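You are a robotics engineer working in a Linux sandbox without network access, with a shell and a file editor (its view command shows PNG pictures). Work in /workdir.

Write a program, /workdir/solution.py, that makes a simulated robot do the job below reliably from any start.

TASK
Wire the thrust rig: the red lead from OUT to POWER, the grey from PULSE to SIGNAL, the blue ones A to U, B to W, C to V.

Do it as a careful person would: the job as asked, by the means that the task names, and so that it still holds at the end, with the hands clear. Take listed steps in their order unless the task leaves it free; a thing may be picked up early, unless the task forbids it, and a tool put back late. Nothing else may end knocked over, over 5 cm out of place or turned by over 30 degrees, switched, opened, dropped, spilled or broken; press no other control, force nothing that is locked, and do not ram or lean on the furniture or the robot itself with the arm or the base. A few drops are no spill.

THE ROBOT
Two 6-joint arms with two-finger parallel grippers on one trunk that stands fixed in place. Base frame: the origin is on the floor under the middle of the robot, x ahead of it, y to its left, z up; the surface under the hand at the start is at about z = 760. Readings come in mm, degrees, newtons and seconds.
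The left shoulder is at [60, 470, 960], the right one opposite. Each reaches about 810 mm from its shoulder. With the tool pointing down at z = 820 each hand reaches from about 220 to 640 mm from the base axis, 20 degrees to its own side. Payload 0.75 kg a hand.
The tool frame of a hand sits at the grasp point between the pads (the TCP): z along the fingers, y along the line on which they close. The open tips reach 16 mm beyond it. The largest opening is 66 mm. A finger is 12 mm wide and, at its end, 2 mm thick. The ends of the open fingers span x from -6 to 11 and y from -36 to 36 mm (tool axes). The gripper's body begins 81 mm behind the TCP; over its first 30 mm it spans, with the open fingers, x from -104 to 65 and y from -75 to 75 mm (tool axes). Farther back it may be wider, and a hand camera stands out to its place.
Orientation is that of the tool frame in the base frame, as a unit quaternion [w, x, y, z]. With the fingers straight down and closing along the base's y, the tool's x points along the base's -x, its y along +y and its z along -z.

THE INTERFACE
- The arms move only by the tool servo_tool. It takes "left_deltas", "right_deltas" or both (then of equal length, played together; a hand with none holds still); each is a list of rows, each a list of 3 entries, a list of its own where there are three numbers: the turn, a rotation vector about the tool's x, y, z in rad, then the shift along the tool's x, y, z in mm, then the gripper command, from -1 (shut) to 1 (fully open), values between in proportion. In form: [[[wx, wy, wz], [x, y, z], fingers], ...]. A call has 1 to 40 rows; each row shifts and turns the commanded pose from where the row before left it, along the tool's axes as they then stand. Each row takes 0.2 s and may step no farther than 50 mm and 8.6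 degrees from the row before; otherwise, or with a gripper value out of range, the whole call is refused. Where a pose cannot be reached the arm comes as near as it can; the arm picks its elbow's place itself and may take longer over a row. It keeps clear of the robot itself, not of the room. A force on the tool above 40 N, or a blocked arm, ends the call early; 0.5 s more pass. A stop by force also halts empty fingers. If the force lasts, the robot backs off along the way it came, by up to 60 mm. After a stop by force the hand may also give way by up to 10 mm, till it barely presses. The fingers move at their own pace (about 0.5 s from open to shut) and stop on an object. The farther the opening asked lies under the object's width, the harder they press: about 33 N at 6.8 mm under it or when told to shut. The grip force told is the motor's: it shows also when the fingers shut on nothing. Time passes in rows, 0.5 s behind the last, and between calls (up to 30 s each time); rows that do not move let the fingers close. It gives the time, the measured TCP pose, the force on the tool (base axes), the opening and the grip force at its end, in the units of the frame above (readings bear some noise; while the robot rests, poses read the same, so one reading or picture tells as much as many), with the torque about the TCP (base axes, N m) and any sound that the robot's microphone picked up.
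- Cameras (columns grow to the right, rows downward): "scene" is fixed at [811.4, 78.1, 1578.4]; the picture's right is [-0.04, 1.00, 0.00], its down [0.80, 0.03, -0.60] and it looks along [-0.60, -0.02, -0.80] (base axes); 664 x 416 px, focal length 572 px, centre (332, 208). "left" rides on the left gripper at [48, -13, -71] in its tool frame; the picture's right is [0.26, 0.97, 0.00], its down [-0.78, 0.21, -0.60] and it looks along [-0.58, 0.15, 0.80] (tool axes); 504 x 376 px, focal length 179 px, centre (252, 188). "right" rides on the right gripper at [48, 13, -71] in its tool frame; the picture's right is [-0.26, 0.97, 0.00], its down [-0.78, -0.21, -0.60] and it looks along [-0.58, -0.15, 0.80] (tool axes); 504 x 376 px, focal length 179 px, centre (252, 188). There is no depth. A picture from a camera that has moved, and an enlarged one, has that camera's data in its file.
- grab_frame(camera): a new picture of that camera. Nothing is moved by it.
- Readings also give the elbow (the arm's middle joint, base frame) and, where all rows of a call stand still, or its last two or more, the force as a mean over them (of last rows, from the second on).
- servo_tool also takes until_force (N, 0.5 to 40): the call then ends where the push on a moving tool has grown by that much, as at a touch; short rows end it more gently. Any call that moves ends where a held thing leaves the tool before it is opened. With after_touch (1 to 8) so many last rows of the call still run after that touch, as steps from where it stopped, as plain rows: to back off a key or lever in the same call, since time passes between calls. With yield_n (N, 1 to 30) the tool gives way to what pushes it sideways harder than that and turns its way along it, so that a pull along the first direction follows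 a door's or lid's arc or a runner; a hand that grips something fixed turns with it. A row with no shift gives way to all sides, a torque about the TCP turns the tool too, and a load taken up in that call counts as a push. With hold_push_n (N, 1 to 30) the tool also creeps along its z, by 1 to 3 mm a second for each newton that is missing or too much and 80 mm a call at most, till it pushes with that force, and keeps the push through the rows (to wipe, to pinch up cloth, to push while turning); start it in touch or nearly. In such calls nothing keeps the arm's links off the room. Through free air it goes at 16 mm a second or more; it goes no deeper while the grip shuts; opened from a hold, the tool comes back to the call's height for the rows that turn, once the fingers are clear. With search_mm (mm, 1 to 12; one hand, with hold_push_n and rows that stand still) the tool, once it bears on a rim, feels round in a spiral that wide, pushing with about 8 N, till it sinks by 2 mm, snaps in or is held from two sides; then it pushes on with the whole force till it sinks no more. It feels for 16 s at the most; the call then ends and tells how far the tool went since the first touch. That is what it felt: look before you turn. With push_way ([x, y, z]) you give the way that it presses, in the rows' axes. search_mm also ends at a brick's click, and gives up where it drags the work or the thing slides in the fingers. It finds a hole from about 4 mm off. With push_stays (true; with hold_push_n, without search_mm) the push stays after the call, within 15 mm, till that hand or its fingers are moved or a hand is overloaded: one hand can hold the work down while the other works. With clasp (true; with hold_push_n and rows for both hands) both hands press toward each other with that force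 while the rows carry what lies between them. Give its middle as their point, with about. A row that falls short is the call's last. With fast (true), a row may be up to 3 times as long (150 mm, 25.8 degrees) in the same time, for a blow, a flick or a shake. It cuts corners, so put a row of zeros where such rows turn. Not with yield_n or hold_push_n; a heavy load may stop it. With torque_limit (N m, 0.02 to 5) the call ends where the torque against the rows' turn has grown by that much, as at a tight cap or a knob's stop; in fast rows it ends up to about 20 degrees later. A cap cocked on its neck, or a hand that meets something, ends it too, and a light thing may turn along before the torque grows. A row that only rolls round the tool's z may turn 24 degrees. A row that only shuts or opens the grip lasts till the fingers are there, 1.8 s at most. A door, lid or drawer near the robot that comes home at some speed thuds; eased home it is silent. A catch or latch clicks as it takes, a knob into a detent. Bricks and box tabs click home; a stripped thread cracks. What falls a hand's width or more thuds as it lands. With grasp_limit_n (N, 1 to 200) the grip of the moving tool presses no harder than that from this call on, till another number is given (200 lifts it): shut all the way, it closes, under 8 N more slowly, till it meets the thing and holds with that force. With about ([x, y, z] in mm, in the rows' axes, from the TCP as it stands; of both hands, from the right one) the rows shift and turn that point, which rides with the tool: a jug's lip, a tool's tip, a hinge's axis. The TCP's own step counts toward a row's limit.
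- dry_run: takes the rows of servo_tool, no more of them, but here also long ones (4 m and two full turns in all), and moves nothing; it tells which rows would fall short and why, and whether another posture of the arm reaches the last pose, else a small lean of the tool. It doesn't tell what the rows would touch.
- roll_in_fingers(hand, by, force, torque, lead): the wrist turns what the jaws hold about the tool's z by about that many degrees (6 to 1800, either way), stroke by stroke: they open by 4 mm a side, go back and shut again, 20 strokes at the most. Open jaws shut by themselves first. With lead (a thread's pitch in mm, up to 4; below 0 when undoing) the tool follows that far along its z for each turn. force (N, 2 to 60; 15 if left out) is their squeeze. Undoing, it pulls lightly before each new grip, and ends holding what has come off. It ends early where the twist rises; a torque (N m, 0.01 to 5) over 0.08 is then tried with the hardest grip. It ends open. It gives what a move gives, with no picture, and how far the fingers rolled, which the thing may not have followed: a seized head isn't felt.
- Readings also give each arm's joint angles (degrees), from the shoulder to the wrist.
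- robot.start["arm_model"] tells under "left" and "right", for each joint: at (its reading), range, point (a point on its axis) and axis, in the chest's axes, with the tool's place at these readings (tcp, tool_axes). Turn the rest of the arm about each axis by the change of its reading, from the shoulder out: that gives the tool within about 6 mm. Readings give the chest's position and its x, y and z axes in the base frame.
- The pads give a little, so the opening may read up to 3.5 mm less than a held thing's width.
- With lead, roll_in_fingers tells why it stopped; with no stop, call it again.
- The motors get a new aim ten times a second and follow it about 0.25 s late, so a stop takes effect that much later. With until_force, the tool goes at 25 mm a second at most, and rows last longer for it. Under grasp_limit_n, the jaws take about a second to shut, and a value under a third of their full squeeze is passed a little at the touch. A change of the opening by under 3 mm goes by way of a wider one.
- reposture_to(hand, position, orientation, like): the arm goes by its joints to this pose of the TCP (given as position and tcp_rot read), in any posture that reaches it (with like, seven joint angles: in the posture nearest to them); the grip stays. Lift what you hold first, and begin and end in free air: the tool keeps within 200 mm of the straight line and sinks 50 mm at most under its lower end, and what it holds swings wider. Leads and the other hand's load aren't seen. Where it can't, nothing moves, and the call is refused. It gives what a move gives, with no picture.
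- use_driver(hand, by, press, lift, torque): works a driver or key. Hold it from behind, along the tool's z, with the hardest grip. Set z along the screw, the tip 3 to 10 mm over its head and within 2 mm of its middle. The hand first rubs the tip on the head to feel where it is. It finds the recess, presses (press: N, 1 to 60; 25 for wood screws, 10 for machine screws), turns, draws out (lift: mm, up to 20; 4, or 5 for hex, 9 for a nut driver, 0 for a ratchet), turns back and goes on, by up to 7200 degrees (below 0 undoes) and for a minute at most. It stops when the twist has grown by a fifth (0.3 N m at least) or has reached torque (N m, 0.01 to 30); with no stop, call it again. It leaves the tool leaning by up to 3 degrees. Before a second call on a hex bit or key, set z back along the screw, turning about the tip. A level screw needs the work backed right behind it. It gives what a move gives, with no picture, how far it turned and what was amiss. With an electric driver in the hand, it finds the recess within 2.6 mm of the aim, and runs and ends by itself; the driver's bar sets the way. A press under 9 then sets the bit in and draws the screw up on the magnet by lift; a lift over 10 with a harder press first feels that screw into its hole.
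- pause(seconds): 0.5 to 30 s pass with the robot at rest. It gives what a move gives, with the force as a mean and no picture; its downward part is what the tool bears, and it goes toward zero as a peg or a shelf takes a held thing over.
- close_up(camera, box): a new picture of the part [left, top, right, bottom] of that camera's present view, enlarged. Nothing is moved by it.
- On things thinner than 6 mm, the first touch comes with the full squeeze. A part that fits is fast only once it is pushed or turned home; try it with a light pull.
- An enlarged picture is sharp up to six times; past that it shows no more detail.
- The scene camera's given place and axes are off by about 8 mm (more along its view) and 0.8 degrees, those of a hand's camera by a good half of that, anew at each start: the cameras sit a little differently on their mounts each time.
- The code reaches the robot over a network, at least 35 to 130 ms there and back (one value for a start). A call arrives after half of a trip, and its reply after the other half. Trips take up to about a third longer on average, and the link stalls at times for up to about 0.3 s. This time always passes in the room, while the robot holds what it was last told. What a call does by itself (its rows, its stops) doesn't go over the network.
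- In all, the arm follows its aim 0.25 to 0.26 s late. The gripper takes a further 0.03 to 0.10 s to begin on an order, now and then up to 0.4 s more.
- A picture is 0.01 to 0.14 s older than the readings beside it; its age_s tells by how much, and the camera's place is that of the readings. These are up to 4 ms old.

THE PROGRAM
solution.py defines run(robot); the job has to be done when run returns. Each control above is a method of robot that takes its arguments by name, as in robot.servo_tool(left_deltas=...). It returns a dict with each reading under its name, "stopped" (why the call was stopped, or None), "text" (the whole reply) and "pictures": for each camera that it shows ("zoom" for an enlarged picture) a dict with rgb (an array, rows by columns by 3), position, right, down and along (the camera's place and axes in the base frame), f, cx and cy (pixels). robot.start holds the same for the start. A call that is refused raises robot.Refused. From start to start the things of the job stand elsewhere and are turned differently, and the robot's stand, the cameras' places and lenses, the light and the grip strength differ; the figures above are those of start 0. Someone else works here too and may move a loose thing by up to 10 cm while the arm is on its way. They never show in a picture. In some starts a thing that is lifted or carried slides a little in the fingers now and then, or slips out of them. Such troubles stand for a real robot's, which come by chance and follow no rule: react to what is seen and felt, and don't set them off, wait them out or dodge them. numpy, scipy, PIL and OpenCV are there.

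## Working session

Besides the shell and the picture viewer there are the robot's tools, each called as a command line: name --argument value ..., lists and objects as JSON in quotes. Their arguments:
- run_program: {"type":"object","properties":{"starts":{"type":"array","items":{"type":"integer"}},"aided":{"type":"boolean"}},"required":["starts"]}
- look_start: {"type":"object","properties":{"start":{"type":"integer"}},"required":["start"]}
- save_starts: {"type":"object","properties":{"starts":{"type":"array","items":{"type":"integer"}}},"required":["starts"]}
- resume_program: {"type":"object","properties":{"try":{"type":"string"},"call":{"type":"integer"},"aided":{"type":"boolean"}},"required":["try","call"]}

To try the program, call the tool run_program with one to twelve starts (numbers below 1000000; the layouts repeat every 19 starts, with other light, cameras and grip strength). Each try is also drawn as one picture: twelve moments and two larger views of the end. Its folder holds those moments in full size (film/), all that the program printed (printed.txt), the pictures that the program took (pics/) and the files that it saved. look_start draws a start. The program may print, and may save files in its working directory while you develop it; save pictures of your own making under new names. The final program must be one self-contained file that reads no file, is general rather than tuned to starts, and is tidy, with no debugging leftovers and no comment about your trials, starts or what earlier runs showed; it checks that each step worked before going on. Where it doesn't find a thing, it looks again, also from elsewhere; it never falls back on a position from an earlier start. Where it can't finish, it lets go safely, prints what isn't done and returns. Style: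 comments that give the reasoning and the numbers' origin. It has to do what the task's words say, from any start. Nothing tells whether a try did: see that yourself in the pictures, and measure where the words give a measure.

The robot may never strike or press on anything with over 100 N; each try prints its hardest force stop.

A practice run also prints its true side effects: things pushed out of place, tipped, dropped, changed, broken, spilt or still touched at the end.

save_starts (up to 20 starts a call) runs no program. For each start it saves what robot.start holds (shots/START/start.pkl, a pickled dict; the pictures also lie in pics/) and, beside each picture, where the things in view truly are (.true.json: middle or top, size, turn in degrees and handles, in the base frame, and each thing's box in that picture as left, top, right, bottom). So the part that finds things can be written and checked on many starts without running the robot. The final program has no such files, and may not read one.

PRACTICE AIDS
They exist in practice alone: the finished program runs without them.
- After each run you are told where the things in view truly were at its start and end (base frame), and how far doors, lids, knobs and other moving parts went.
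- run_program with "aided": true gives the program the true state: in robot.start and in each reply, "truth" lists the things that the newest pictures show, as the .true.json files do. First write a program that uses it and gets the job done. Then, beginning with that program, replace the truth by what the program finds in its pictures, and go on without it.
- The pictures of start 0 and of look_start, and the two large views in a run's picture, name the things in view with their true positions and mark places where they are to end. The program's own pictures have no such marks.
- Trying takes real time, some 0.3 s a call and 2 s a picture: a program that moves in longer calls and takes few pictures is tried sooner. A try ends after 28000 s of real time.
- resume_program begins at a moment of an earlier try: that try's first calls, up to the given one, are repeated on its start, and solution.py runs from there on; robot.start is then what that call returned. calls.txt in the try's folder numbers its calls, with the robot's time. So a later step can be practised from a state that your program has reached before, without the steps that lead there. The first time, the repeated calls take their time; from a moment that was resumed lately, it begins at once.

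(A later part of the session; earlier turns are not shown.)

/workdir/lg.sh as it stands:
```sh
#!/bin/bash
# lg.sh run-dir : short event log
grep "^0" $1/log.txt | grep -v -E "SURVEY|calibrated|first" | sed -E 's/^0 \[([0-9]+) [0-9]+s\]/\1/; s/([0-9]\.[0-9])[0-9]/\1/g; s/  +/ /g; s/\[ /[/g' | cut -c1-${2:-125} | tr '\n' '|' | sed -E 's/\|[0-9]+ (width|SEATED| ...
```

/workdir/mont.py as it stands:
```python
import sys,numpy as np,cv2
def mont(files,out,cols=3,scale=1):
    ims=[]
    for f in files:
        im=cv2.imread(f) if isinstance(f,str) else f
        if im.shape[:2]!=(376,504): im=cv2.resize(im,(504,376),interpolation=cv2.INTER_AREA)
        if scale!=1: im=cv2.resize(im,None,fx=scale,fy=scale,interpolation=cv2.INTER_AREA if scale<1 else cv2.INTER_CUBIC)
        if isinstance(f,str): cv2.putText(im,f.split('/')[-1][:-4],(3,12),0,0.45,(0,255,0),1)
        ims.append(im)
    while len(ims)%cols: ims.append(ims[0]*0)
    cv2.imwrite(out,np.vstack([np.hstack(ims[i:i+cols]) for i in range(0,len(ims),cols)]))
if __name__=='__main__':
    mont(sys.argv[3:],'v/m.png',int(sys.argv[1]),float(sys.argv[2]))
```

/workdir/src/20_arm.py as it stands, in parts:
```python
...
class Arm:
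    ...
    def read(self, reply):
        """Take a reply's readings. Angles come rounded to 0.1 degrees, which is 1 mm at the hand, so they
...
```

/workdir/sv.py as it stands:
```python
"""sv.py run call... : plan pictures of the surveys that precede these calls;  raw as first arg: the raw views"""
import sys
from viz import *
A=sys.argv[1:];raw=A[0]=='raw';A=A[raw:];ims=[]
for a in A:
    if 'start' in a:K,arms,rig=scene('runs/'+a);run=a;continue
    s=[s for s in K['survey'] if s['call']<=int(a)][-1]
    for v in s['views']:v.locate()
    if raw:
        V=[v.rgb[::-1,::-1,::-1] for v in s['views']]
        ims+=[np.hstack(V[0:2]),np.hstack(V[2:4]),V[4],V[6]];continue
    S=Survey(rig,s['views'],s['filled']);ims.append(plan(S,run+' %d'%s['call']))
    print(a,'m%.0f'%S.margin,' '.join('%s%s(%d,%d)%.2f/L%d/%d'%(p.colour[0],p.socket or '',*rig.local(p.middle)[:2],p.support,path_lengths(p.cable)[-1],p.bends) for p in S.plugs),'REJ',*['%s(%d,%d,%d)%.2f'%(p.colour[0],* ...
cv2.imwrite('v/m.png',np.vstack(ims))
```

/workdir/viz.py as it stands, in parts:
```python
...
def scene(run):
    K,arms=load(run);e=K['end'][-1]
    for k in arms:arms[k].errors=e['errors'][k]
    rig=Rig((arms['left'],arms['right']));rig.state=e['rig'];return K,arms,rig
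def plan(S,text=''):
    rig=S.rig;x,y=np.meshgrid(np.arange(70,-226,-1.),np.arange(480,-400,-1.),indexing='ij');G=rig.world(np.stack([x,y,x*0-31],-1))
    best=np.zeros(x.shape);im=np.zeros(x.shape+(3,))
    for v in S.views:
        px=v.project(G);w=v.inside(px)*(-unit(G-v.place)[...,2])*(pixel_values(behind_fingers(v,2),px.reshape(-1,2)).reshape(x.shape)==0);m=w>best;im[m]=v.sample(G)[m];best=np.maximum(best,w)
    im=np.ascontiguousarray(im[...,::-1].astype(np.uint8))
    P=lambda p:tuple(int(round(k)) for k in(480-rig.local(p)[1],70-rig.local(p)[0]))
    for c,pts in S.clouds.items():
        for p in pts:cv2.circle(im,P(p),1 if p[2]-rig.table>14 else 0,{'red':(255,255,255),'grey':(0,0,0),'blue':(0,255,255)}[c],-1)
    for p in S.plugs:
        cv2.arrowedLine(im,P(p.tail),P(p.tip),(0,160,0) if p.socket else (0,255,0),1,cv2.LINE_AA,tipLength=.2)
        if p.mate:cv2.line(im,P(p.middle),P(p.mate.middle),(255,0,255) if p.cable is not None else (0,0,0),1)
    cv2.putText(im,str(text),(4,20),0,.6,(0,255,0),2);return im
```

View /workdir/start0/pics/000_scene.png

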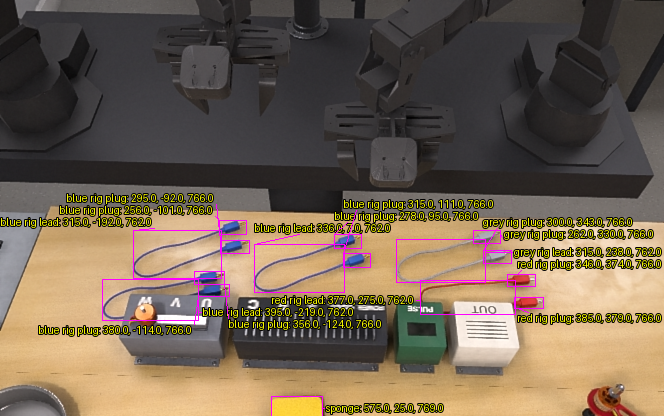

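```bash
cd /workdir && python3 sv.py 014_start3 72 107 142 177 212 247 282 | cut -c1-330
```

```text
72 m65 r(-19,336)0.70/L311/41 r(18,325)0.63/L311/41 g(-166,286)0.70/L312/28 g(-127,288)0.62/L312/28 b(-44,-4)0.76/L89/0 b(-32,-154)0.67/L314/51 b(-70,-164)0.62/L314/51 b(-156,-85)0.60/L313/36 b(-84,-7)0.60/L49/0 b(-116,-77)0.56/L313/36 REJ
107 m67 r(-36,189)0.62/L304/70 r(-93,171)0.55/L304/70 g(-167,286)0.85/L312/31 g(-127,287)0.70/L312/31 b(-44,-5)0.73/L92/0 b(-71,-165)0.61/L312/65 b(-32,-154)0.60/L312/65 b(-156,-85)0.60/L312/36 b(-84,-7)0.57/L49/0 b(-117,-77)0.56/L312/36 REJ
142 m70 r(-58,159)0.61/L307/43 r(-95,224)0.60/L307/43 g(-167,286)0.80/L312/26 g(-127,288)0.70/L312/26 b(-44,-4)0.71/L111/0 b(-32,-154)0.62/L313/55 b(-156,-85)0.56/L313/38 b(-70,-164)0.55/L313/55 b(-84,-7)0.55/L49/0 b(-117,-77)0.52/L313/38 REJ
177 m71 r(-94,224)0.61/L307/39 r(-58,159)0.57/L307/39 g(-166,323)0.74/L311/23 g(-83,319)0.69/L311/23 b(-44,-5)0.74/L109/0 b(-32,-154)0.67/L313/51 b(-71,-164)0.60/L313/51 b(-84,-7)0.59/L51/0 b(-156,-85)0.59/L312/35 b(-117,-77)0.53/L312/35 REJ
212 m169 r(-57,159)0.59/L308/39 r(-95,224)0.54/L308/39 g(-166,323)0.79/L311/26 g(-83,319)0.71/L311/26 b(-44,-4)0.70/L92/0 b(-135,-292)0.69/L313/28 b(-80,-288)0.66/L313/28 b(-32,-154)0.63/L314/62 b(-70,-164)0.55/L314/62 b(-84,-7)0.52/L123/0 REJ
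247 m0 r(-58,159)0.61/L307/43 r(-95,224)0.53/L307/43 g(-166,323)0.80/L310/22 g(-83,319)0.69/L310/22 b(-44,-5)0.75/L115/0 b(-135,-292)0.66/L309/32 b(-84,-7)0.63/L117/0 b(-22,-285)0.63/L136/0 b(-84,-297)0.45/L309/32 REJ
282 m32 r(-94,224)0.65/L307/40 r(-57,159)0.57/L307/40 g(-166,323)0.81/L311/21 g(-83,319)0.71/L311/21 b(-135,-290)0.69/L313/37 b(-53,-322)0.67/L314/37 b(-22,-285)0.61/L0/0 b(-5,-330)0.59/L314/37 b(-81,-287)0.51/L313/37 REJ
```

View /workdir/v/m.png

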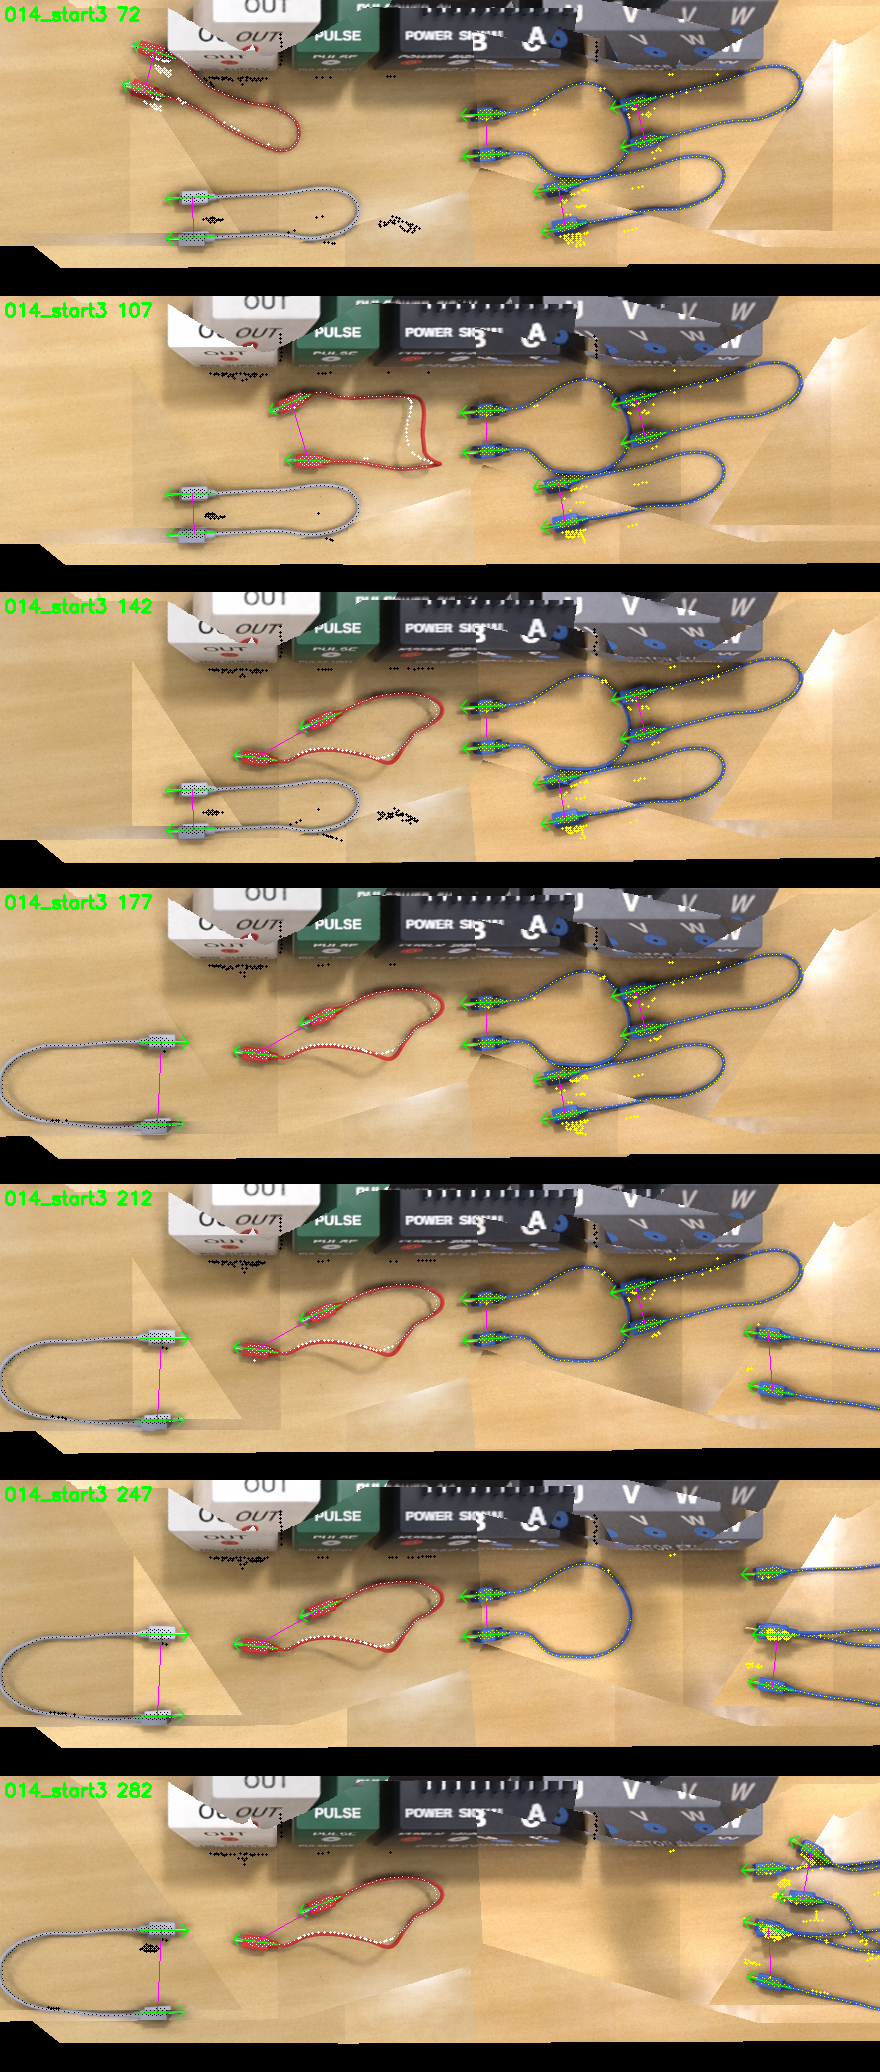

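```bash
cd /workdir && cat > sc.py <<'E'
"""sc.py run from to : scene pictures kept during lays"""
import sys
from viz import *
K,arms,rig=scene('runs/'+sys.argv[1]);a,b=int(sys.argv[2]),int(sys.argv[3])
S=[s for s in K['scene'] if a<=s['call']<=b]
ims=[]
for s in S:
    im=np.ascontiguousarray(s['rgb'][...,::-1]);cv2.putText(im,str(s['call']),(4,20),0,.7,(0,255,0),2)
    ims.append(np.vstack([im[:340],cv2.resize(s['v'].rgb[...,::-1],(664,495))[:400]]))
while len(ims)%3:ims.append(ims[0]*0)
cv2.imwrite('v/m.png',np.vstack([np.hstack(ims[k:k+3]) for k in range(0,len(ims),3)]))
E
python3 sc.py 014_start3 72 142
```

```text
(no output)
```

View /workdir/v/m.png

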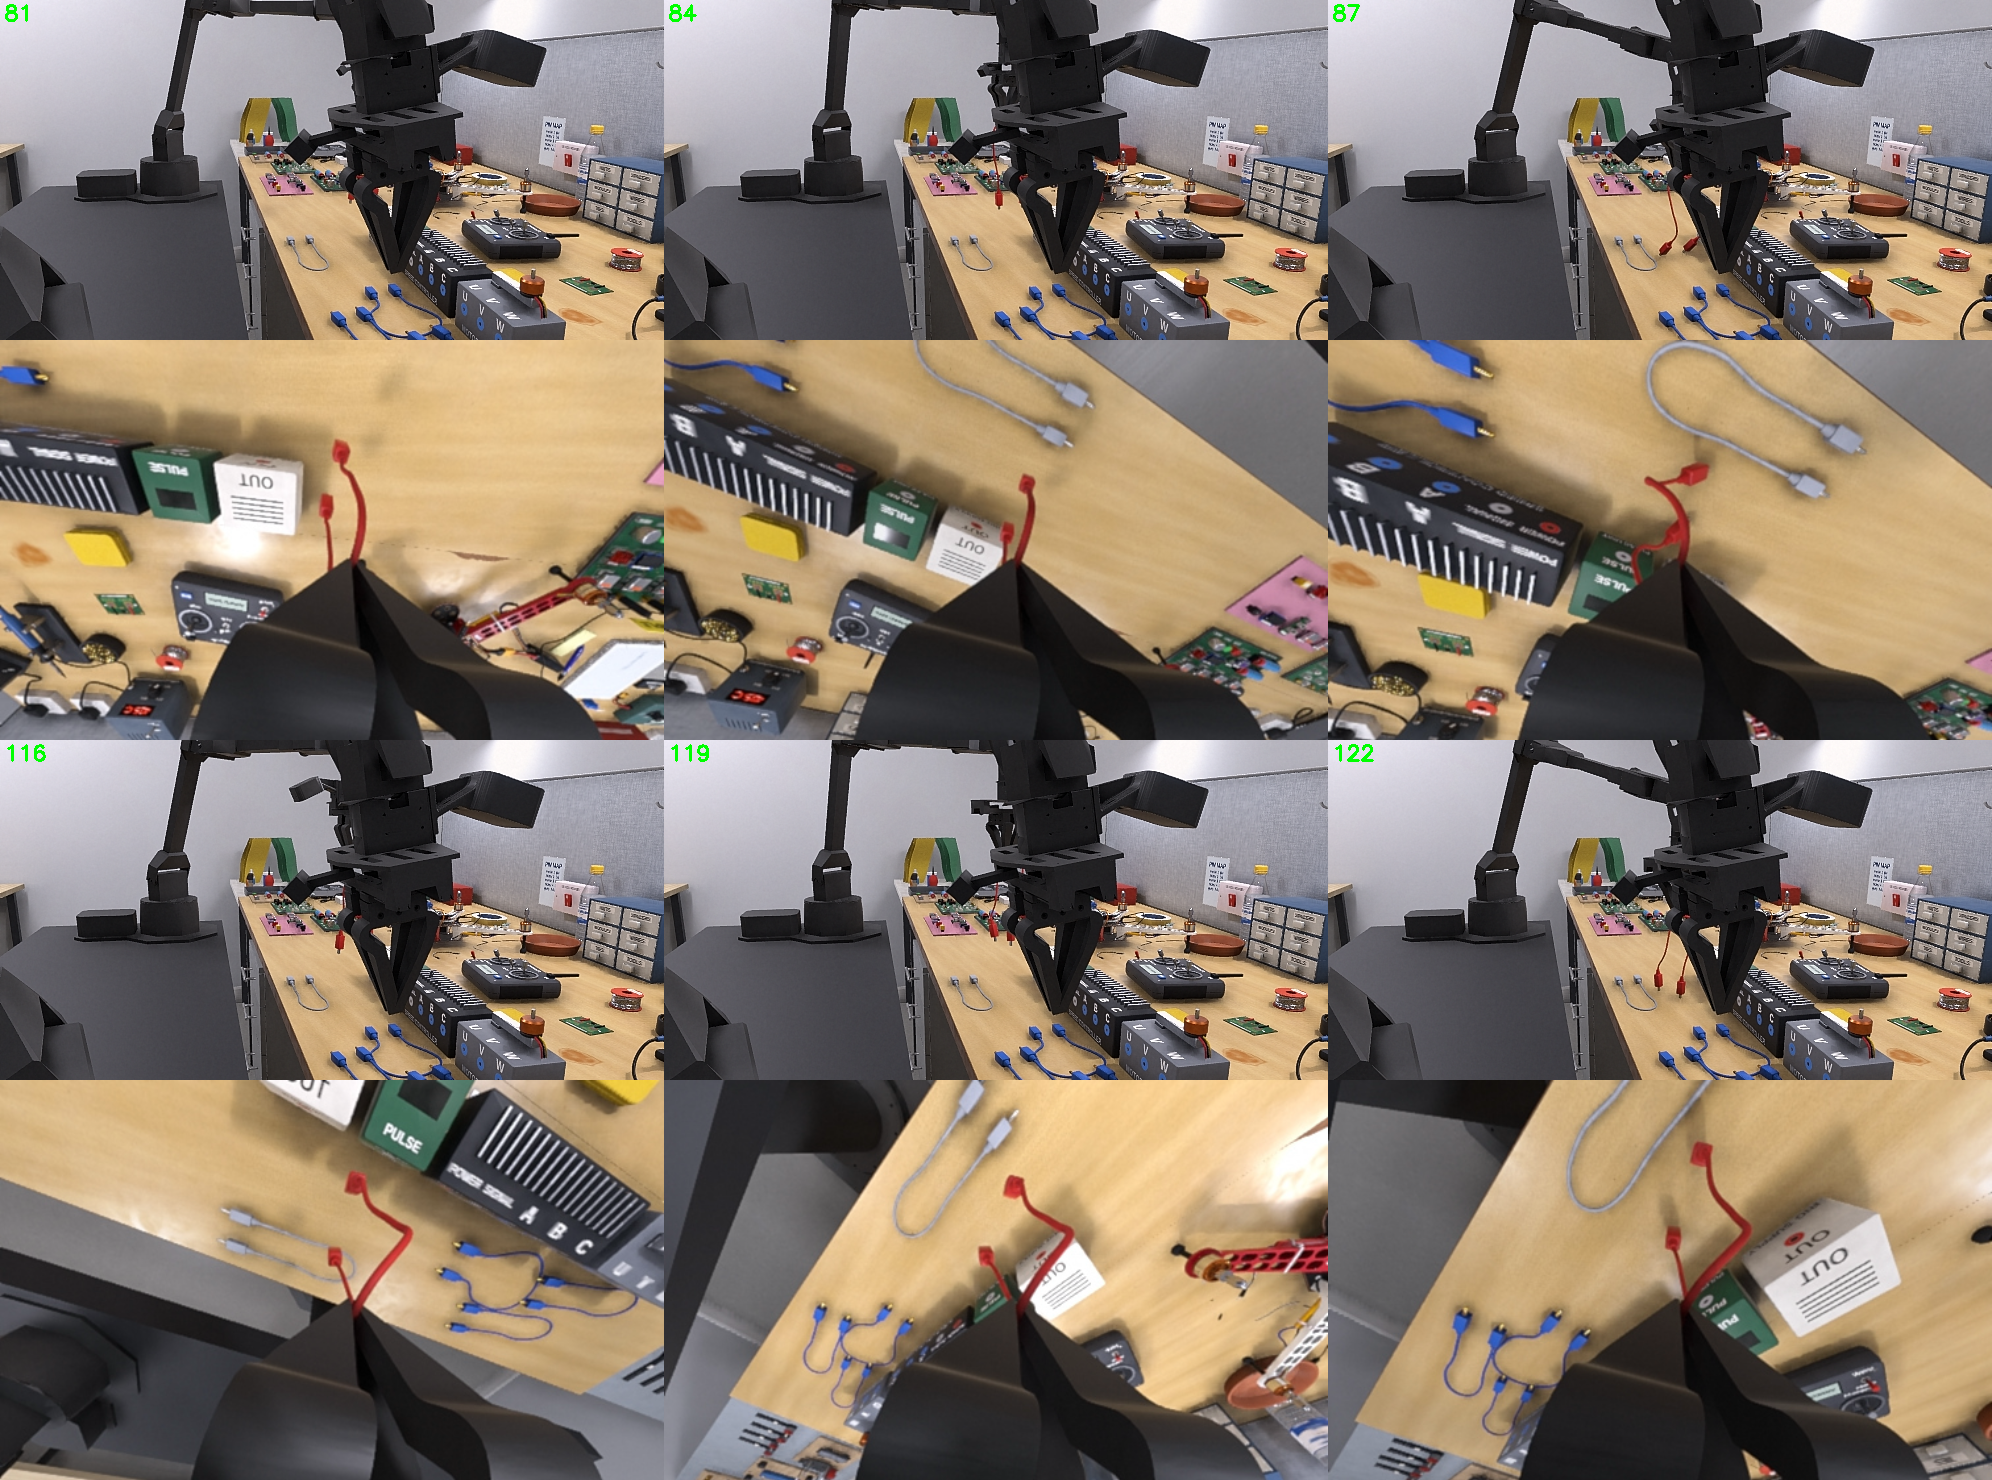

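```bash
cd /workdir && sed -i 's/np.arange(480,-400,-1.)/np.arange(500,-490,-1.)/; s/(480-rig.local(p)\[1\]/(500-rig.local(p)[1]/' viz.py && python3 - <<'E'
import re
s=open('/workdir/sv.py').read()
s=s.replace("ims+=[np.hstack(V[0:2]),np.hstack(V[2:4]),V[4],V[6]];continue","ims+=V;continue")
s=s.replace("cv2.imwrite('v/m.png',np.vstack(ims))","""if len(ims)>3:
    if len(ims)%2:ims.append(ims[0]*0)
    ims=[np.hstack(ims[k:k+2]) for k in range(0,len(ims),2)]
cv2.imwrite('v/m.png',np.vstack(ims))""")
open('/workdir/sv.py','w').write(s)
E
python3 sv.py 014_start6 72 107 142 177 212 247 282 014_start9 72 142 167 237 272 | cut -c1-330
```

```text
72 m72 r(-40,301)0.76/L310/34 r(-81,297)0.71/L310/34 g(-141,214)0.74/L70/0 g(-106,194)0.71/L133/0 b(-158,-96)0.55/L40/0 b(-119,-106)0.53/L239/110 b(-84,-152)0.45/L313/30 b(-43,-150)0.42/L313/30 b(-112,-45)0.41/L0/0 b(-73,-52)0.39/L239/110 REJ
107 m0 r(-41,300)0.82/L309/37 r(-81,297)0.76/L309/37 g(-141,214)0.84/L70/0 g(-107,193)0.76/L130/0 b(-8,-293)0.64/L0/0 b(-158,-96)0.60/L42/0 b(-119,-106)0.57/L241/93 b(-76,-288)0.52/L163/0 b(-73,-52)0.41/L241/93 b(-112,-45)0.40/L0/0 REJ
142 m0 r(-40,301)0.70/L310/34 r(-81,297)0.65/L310/34 g(-107,193)0.75/L123/0 g(-141,214)0.74/L57/0 b(-127,-293)0.79/L40/0 b(-69,-380)0.75/L86/0 b(-158,-96)0.61/L40/0 b(-73,-287)0.60/L50/0 b(-8,-293)0.57/L0/0 b(-119,-107)0.55/L138/0 REJ
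177 m0 r(-40,300)0.76/L309/43 r(-80,297)0.76/L309/43 g(-107,193)0.77/L133/0 g(-141,214)0.76/L70/0 b(-127,-293)0.79/L39/0 b(-70,-379)0.73/L97/0 b(-8,-293)0.66/L0/0 b(-89,-178)0.55/L317/94 b(-114,-161)0.46/L317/94 b(-73,-287)0.46/L54/0 REJ
212 m0 r(-114,235)0.61/L310/33 r(-36,234)0.58/L310/33 g(-141,214)0.73/L65/0 g(-106,194)0.53/L129/0 b(-128,-293)0.77/L45/0 b(-70,-380)0.69/L72/0 b(-7,-293)0.55/L0/0 b(-89,-178)0.54/L313/72 b(-73,-287)0.44/L54/0 b(-114,-161)0.43/L313/72 REJ b(-72,-309,6)0.10
247 m0 r(-40,237)0.66/L310/24 r(-115,234)0.62/L310/24 g(-141,214)0.84/L68/0 g(-106,194)0.55/L129/0 b(-128,-293)0.77/L30/0 b(-70,-379)0.68/L82/0 b(-7,-294)0.58/L0/0 b(-89,-178)0.55/L318/83 b(-73,-287)0.49/L56/0 b(-114,-161)0.45/L318/83 REJ b(-70,-306,6)0.11
282 m0 r(-40,236)0.66/L310/28 r(-101,238)0.50/L310/28 g(-123,395)0.69/L100/0 g(-105,361)0.69/L47/0 b(-127,-293)0.74/L40/0 b(-8,-293)0.65/L0/0 b(-70,-379)0.64/L94/0 b(-89,-178)0.55/L318/89 b(-73,-287)0.47/L51/0 b(-114,-161)0.45/L318/89 REJ
72 m0 r(-45,197)0.67/L311/41 r(-78,174)0.66/L311/41 g(-167,214)0.63/L0/0 g(-128,204)0.59/L150/0 b(-114,-223)0.73/L113/0 b(-40,-153)0.73/L312/32 b(-150,-205)0.66/L37/0 b(-80,-149)0.65/L312/32 b(-67,72)0.57/L58/0 b(-106,62)0.50/L120/0 REJ
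142 m69 r(-78,174)0.68/L311/42 r(-45,197)0.63/L311/42 g(-167,214)0.53/L0/0 g(-128,203)0.51/L150/0 b(-132,-320)0.74/L277/125 b(-117,-328)0.72/L277/125 b(-77,-316)0.65/L312/42 b(-67,72)0.55/L59/0 b(-99,-290)0.51/L312/42 b(-106,62)0.40/L128/0 REJ
167 m176 r(-44,197)0.68/L310/44 r(-78,174)0.66/L310/44 g(-167,214)0.66/L67/0 g(-128,203)0.59/L150/0 b(-117,-328)0.75/L311/40 b(-132,-320)0.74/L311/40 b(-77,-316)0.70/L310/56 b(-115,59)0.56/L123/0 b(-69,73)0.55/L0/0 b(-99,-290)0.52/L310/56 REJ
237 m0 r(-78,174)0.67/L311/52 r(-45,197)0.65/L311/52 g(-138,389)0.59/L97/0 g(-119,394)0.57/L69/0 b(-117,-327)0.76/L142/0 b(-132,-319)0.74/L105/0 b(-77,-316)0.71/L311/42 b(-67,-72)0.62/L132/0 b(-99,-62)0.55/L144/0 b(-99,-290)0.55/L311/42 REJ
272 m0 r(-115,227)0.65/L312/44 r(-76,247)0.62/L312/44 g(-138,389)0.64/L101/0 g(-119,394)0.54/L71/0 b(-132,-319)0.75/L92/0 b(-117,-328)0.72/L137/0 b(-77,-316)0.71/L311/42 b(-67,-72)0.61/L140/0 b(-99,-290)0.59/L311/42 b(-99,-62)0.57/L141/0 REJ
```

View /workdir/v/m.png

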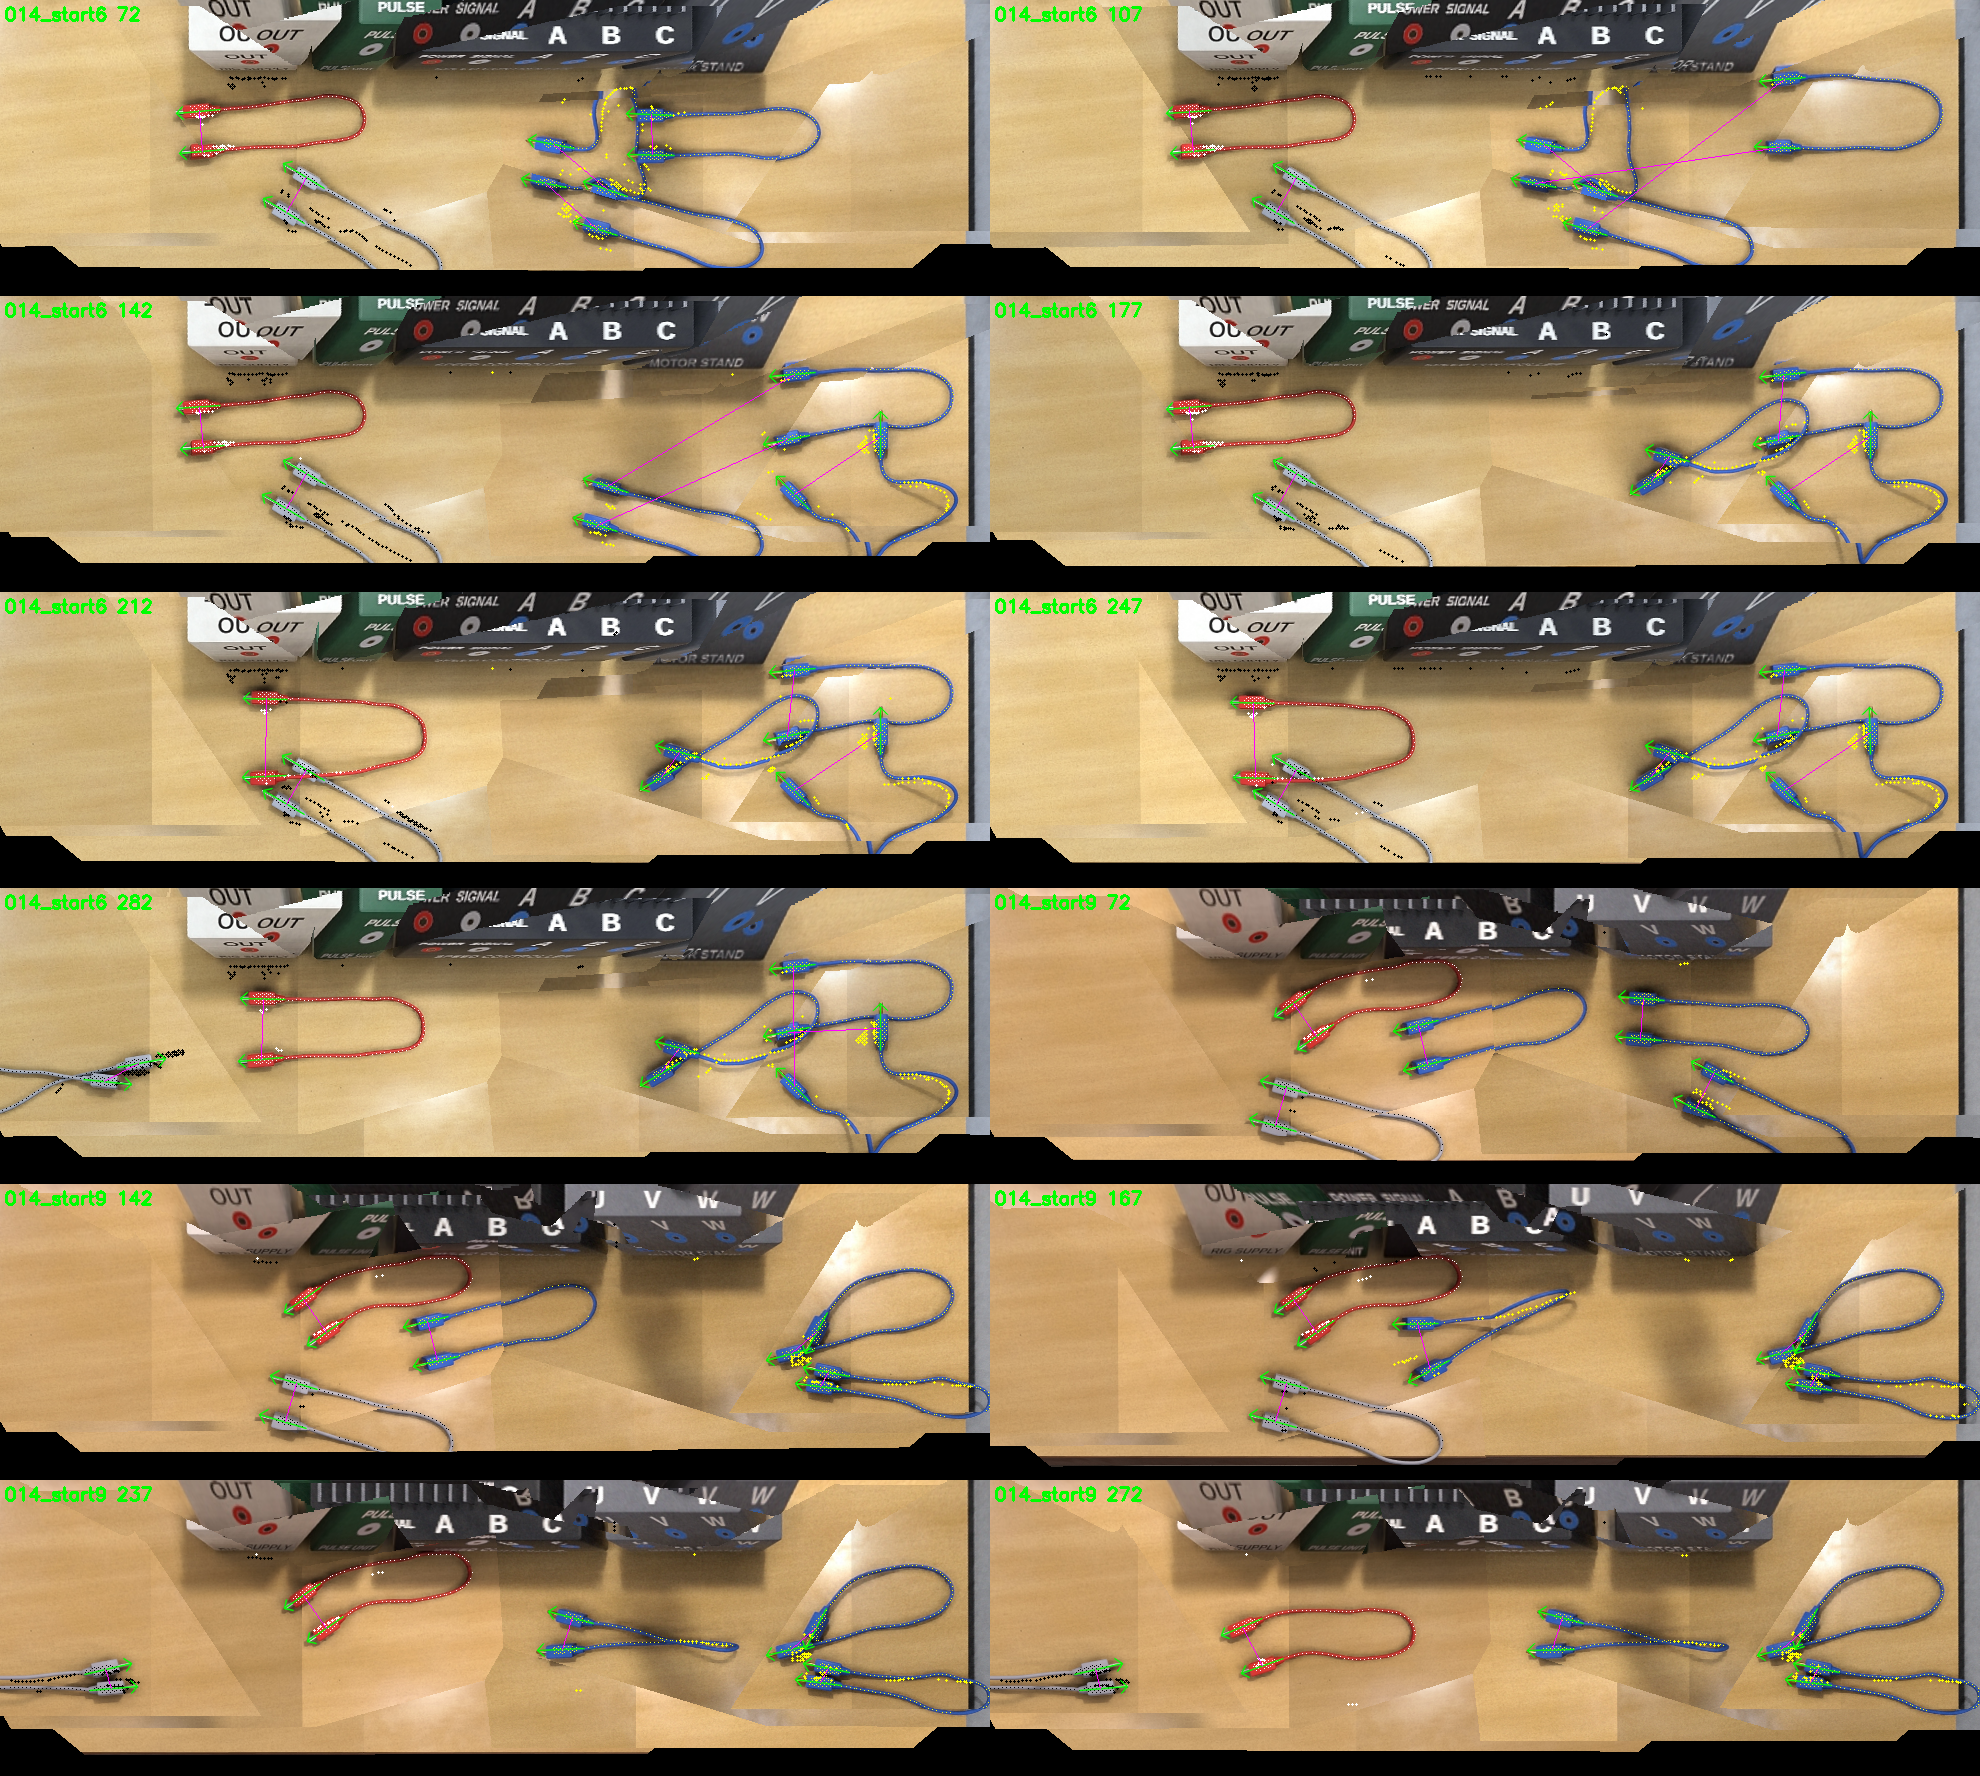

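```bash
cd /workdir && ls runs | tr '\n' ' '; for d in runs/013_*; do [ -f $d/log.txt ] && { echo == $d; ./lg.sh $d 110; echo; }; done
```

```text
002_start7 003_start7 004_start16 004_start7 005_start7 006_start7 007_start0 007_start14 007_start7 008_start10 008_start13 008_start14 008_start3 008_start6 008_start8 009_start7 010_start1 011_start0 011_start1 011_start2 011_start3 011_start4 011_start5 011_start6 011_start7 011_start8 011_start9 012_start0 012_start1 012_start16 012_start7 013_start12 013_start18 013_start5 014_start13 014_start14 014_start18 014_start3 014_start6 014_start9 == runs/013_start12
73 PLUG OUT [-32.2 370.3 -28.5 ] cost 0.0 left pitch 22.0 open 26 pad [-13. -0. -2.] lean 0.0 roll 0.0 > width 11.8
86 before (1.8, 0) [-3.0 2.0 -1.0]
87 creep [-2.8 1.9 -1.0]
88 creep [-2.6 1.7 -0.8]
89 creep [-2.5 1.7 -0.8]
90 keys ['stopped', 'text', 'taken', 'pictures'] False
94 opened [11.9 0.1 -1.4 ]
113 HARD POWER [-41.9 292.6 -28.5 ] 5.1 6.4 8.3 [-42.3 292.3 -27.8] [-70.5 159.8 -26.8] [-58.8 266.3 -34.7 ] [
113 PLUG POWER [-41.9 292.6 -28.5 ] cost 5.1 left pitch 22.0 open 20 pad [-13. 0. 0.7] lean -11.9 roll 0.0 > width 12.4
126 before (0, -1.8) [-3.9 0.7 -2.7]
127 creep [-3.7 0.7 -2.6]
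128 creep [-3.6 0.6 -2.6]
129 creep [-3.4 0.7 -2.6]
130 keys ['stopped', 'text', 'taken', 'pictures'] False
134 opened [2.1 -5.5 -5.9]
153 HARD PULSE [-172.1 278.2 -28.5 ] 18.8 5.3 5.8 [-171.3 281.7 -30.5 ] [-88.2 293.0 -29.5 ] [-184.6 224.5 -34 > width 12.0
183 HARD PULSE [-88.1 289.7 -28.5 ] 22.0 13.6 16.8 [-86.2 292.7 -30.5 ] [-86.9 341.7 -29.5 ] [-104.8 263.1 -34 > width 12.0
197 real 761.4 cpu 33.6

== runs/013_start18
73 HARD OUT [-63.5 348.7 -28.5 ] 14.7 1.8 5.0 [-63.5 348.2 -30.5 ] [-90. 319.5 -29.5] [-66. 233.9 -34.7 ] [-15 > width 11.9
103 PLUG OUT [-92.1 323.9 -28.5 ] cost 2.3 left pitch 15.0 open 26 pad [-9. -0. 0.7] lean 11.9 roll 0.0 > width 11.9
116 before (1.8, 0) [-4.1 1.7 -0.8]
117 creep [-3.8 1.6 -0.7 ]
118 creep [-3.4 1.7 -0.7]
119 creep [-3.2 1.6 -0.7]
120 keys ['stopped', 'text', 'taken', 'pictures'] False
124 opened [9.6 -0.0 -0.2]
143 HARD PULSE [-124.8 291.3 -28.5 ] 39.6 7.3 8.8 [-123.6 294.7 -26.2] [-78.9 303.4 -25.2] [-154.9 293.6 25.4  > width 12.5
173 HARD PULSE [-165.0 295.4 -28.5 ] 35.5 10.5 6.8 [-165.3 298.9 -27.8] [-126.8 341.6 -26.8] [-96.5 145.7 -34. > cable width 1.3
182 real 737.4 cpu 29.5

== runs/013_start5
73 HARD OUT [-53.1 366.8 -28.5 ] 4.7 1.3 3.3 [-53.3 366.4 -30.5 ] [-80.2 289.5 -29.5 ] [-83.5 307.4 -34.7 ] [-
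73 PLUG OUT [-53.1 366.8 -28.5 ] cost 4.7 left pitch 15.0 open 20 pad [-13. 0. 0.7] lean -11.9 roll 0.0 > width 12.0
86 before (1.8, 0) [-4.4 2.9 -0.6]
87 creep [-4.1 2.8 -0.4]
88 creep [-3.9 2.7 -0.3]
89 creep [-3.5 2.6 -0.0]
90 keys ['stopped', 'text', 'taken', 'pictures'] False
94 opened [11.6 -0.0 -1.8]
113 PLUG POWER [-40.6 318.3 -28.5 ] cost 3.1 left pitch 22.0 open 26 pad [-13. 0. -2.] lean 0.0 roll 0.0 > width 12.0
126 before (0, -1.8) [-3.3 -0.3 -2.6]
127 creep [-3.0 -0.5 -2.5]
128 creep [-2.8 -0.6 -2.4]
129 creep [-2.6 -0.6 -2.3]
130 keys ['stopped', 'text', 'taken', 'pictures'] False
134 opened [5.3 -1.3 -1.7]
153 HARD PULSE [-171.7 171.6 -28.5 ] 16.6 17.5 8.2 [-171. 166.1 -26.2] [-124.2 206.3 -25.2] [-176.1 105.3 -34. > cable width 1.8
178 no plug for PULSE or SIGNAL is to be seen
178 real 666.8 cpu 27.4
```

```bash
cd /workdir && python3 sv.py 014_start13 72 107 142 177 212 014_start14 72 107 142 177 014_start18 72 107 142 | cut -c1-10 | tr '\n' ' '; which gcc cc g++; python3 -c "import numba" ; python3 -c "import mujoco"
```

```text
72 m0 r(-8 107 m16 r( 142 m17 r( 177 m0 r(2 212 m292 r 72 m133 r( 107 m0 r(- 142 m184 r 177 m275 r 72 m66 r(- 107 m65 r( 142 m94 r( which: no gcc in (/usr/local/sbin:/usr/local/bin:/usr/sbin:/usr/bin:/sbin:/bin)
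which: no cc in (/usr/local/sbin:/usr/local/bin:/usr/sbin:/usr/bin:/sbin:/bin)
which: no g++ in (/usr/local/sbin:/usr/local/bin:/usr/sbin:/usr/bin:/sbin:/bin)
Traceback (most recent call last):
  File "<string>", line 1, in <module>
    import numba
ModuleNotFoundError: No module named 'numba'
```

View /workdir/v/m.png

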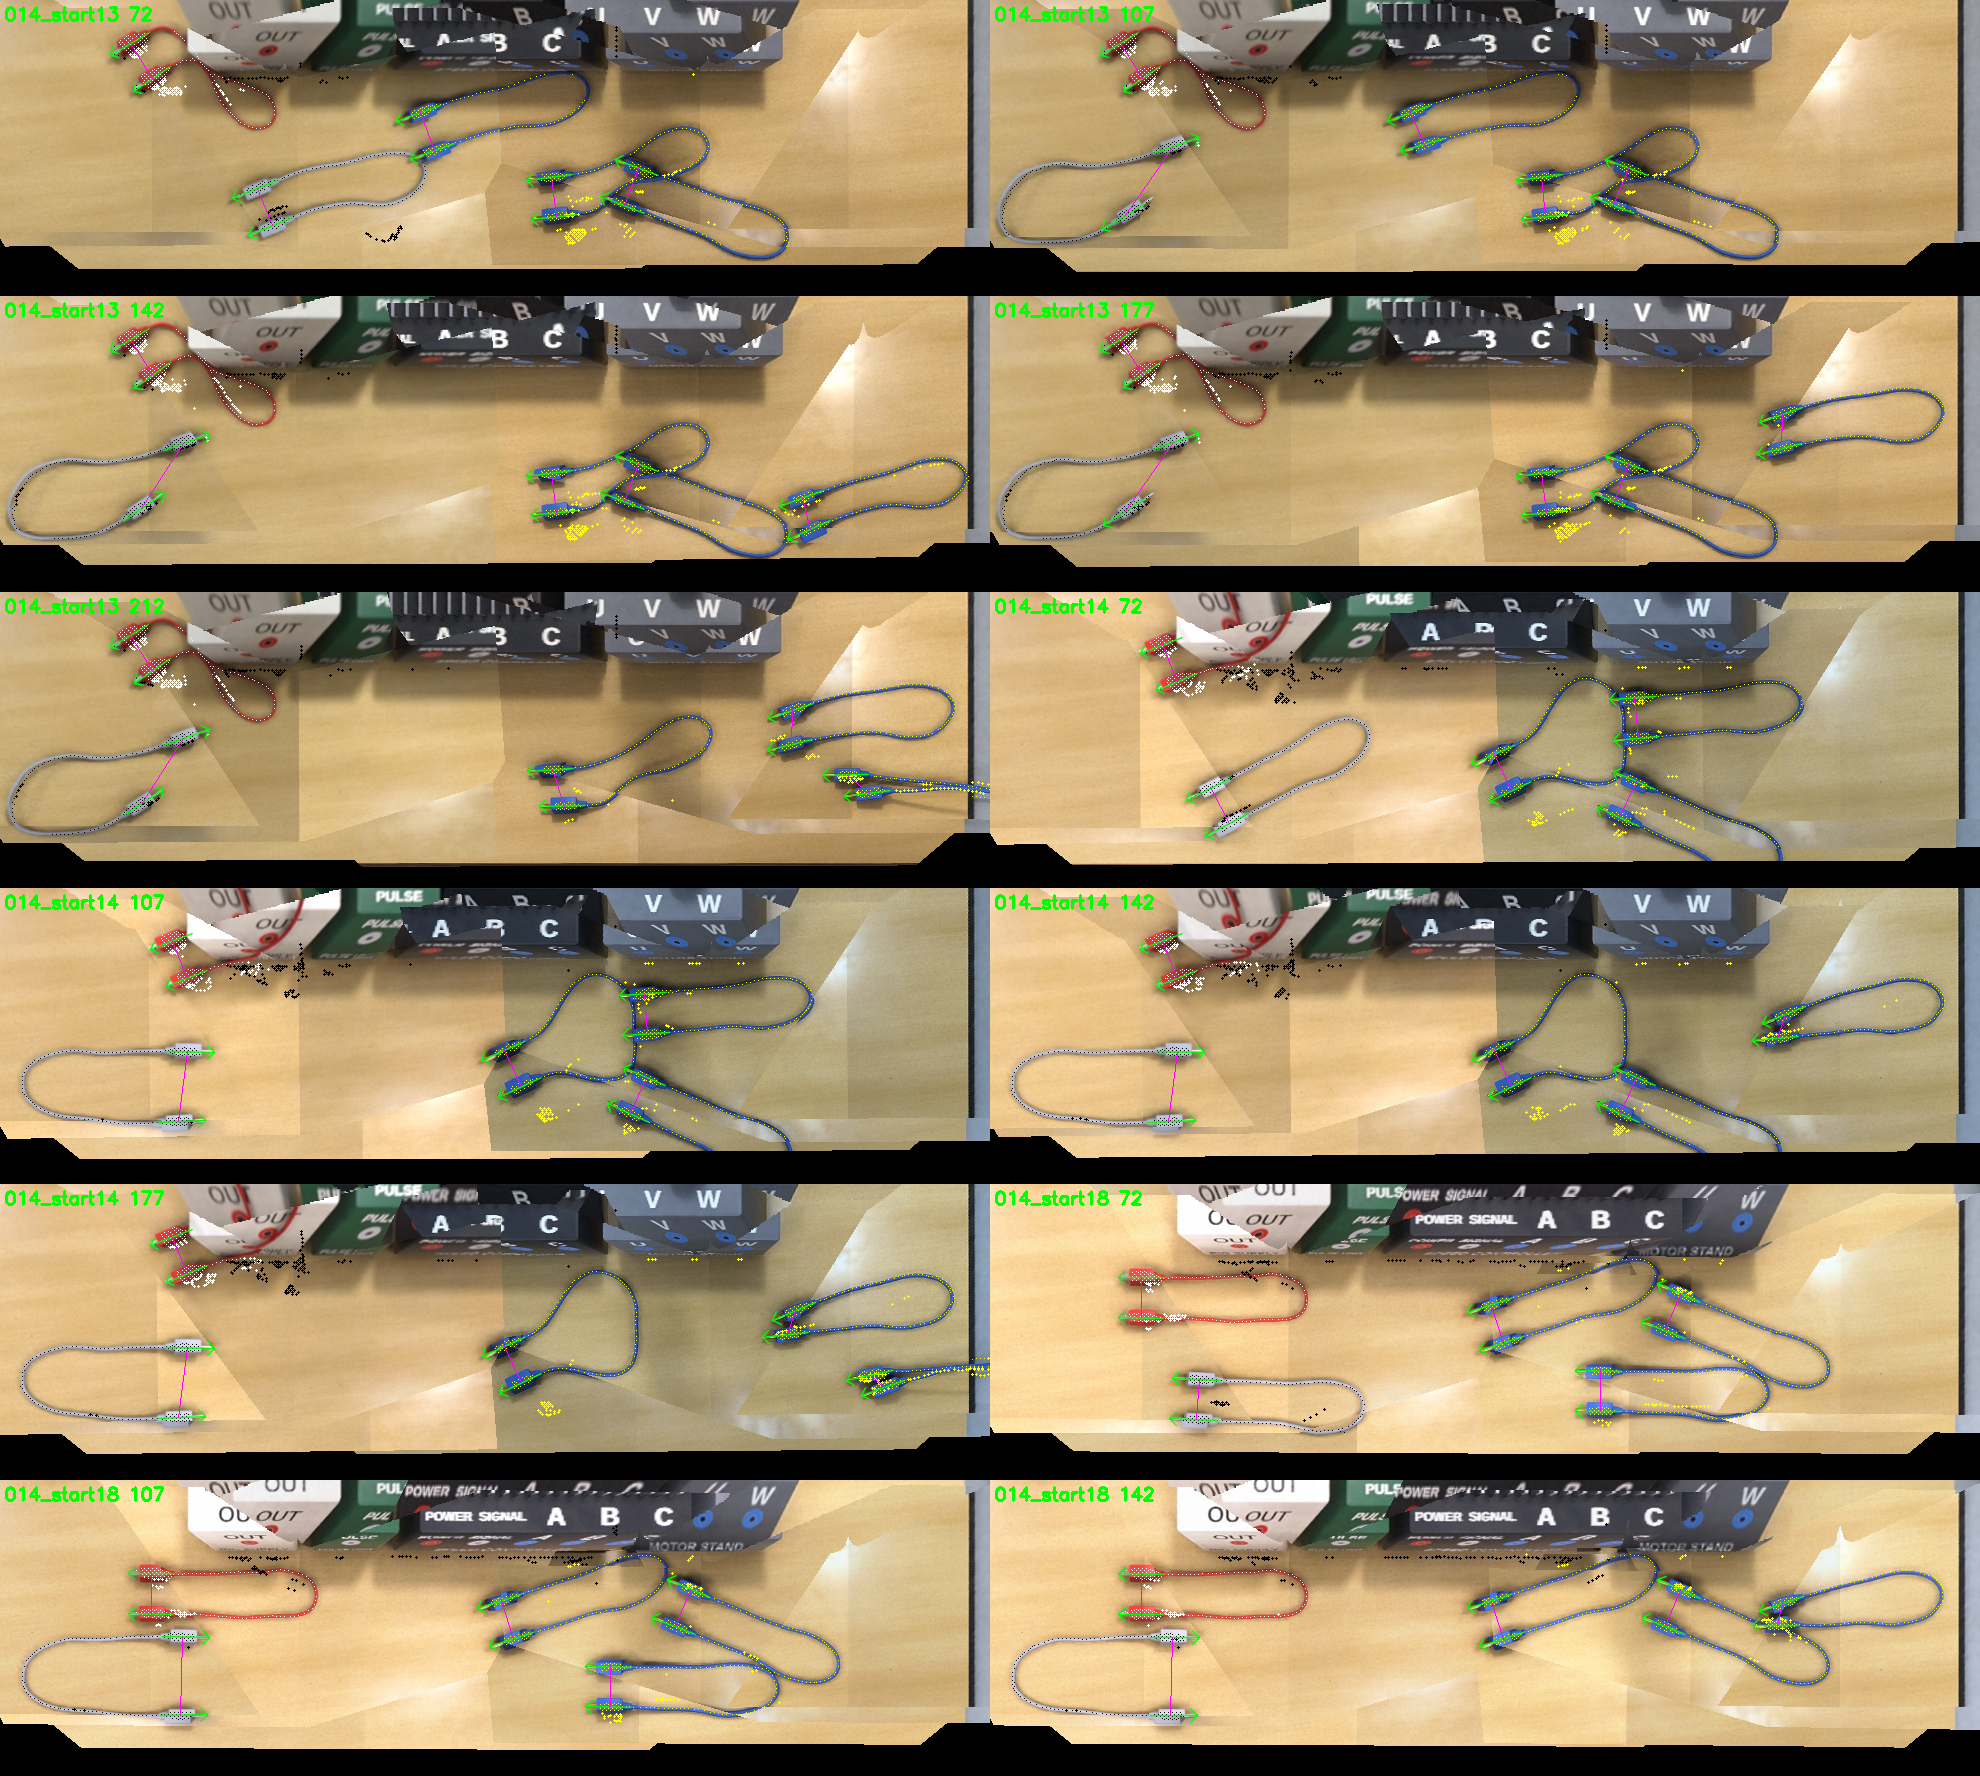

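```bash
cd /workdir && python3 -c "import mujoco; print(mujoco.__version__)"; nproc; free -g | head -2; ls shots | tr '\n' ' '
```

```text
3.10.0
2
               total        used        free      shared  buff/cache   available
Mem:               3           0           3           0           0           3
0 1 10 11 12 13 14 15 16 17 18 2 3 4 5 6 7 8 9 
```

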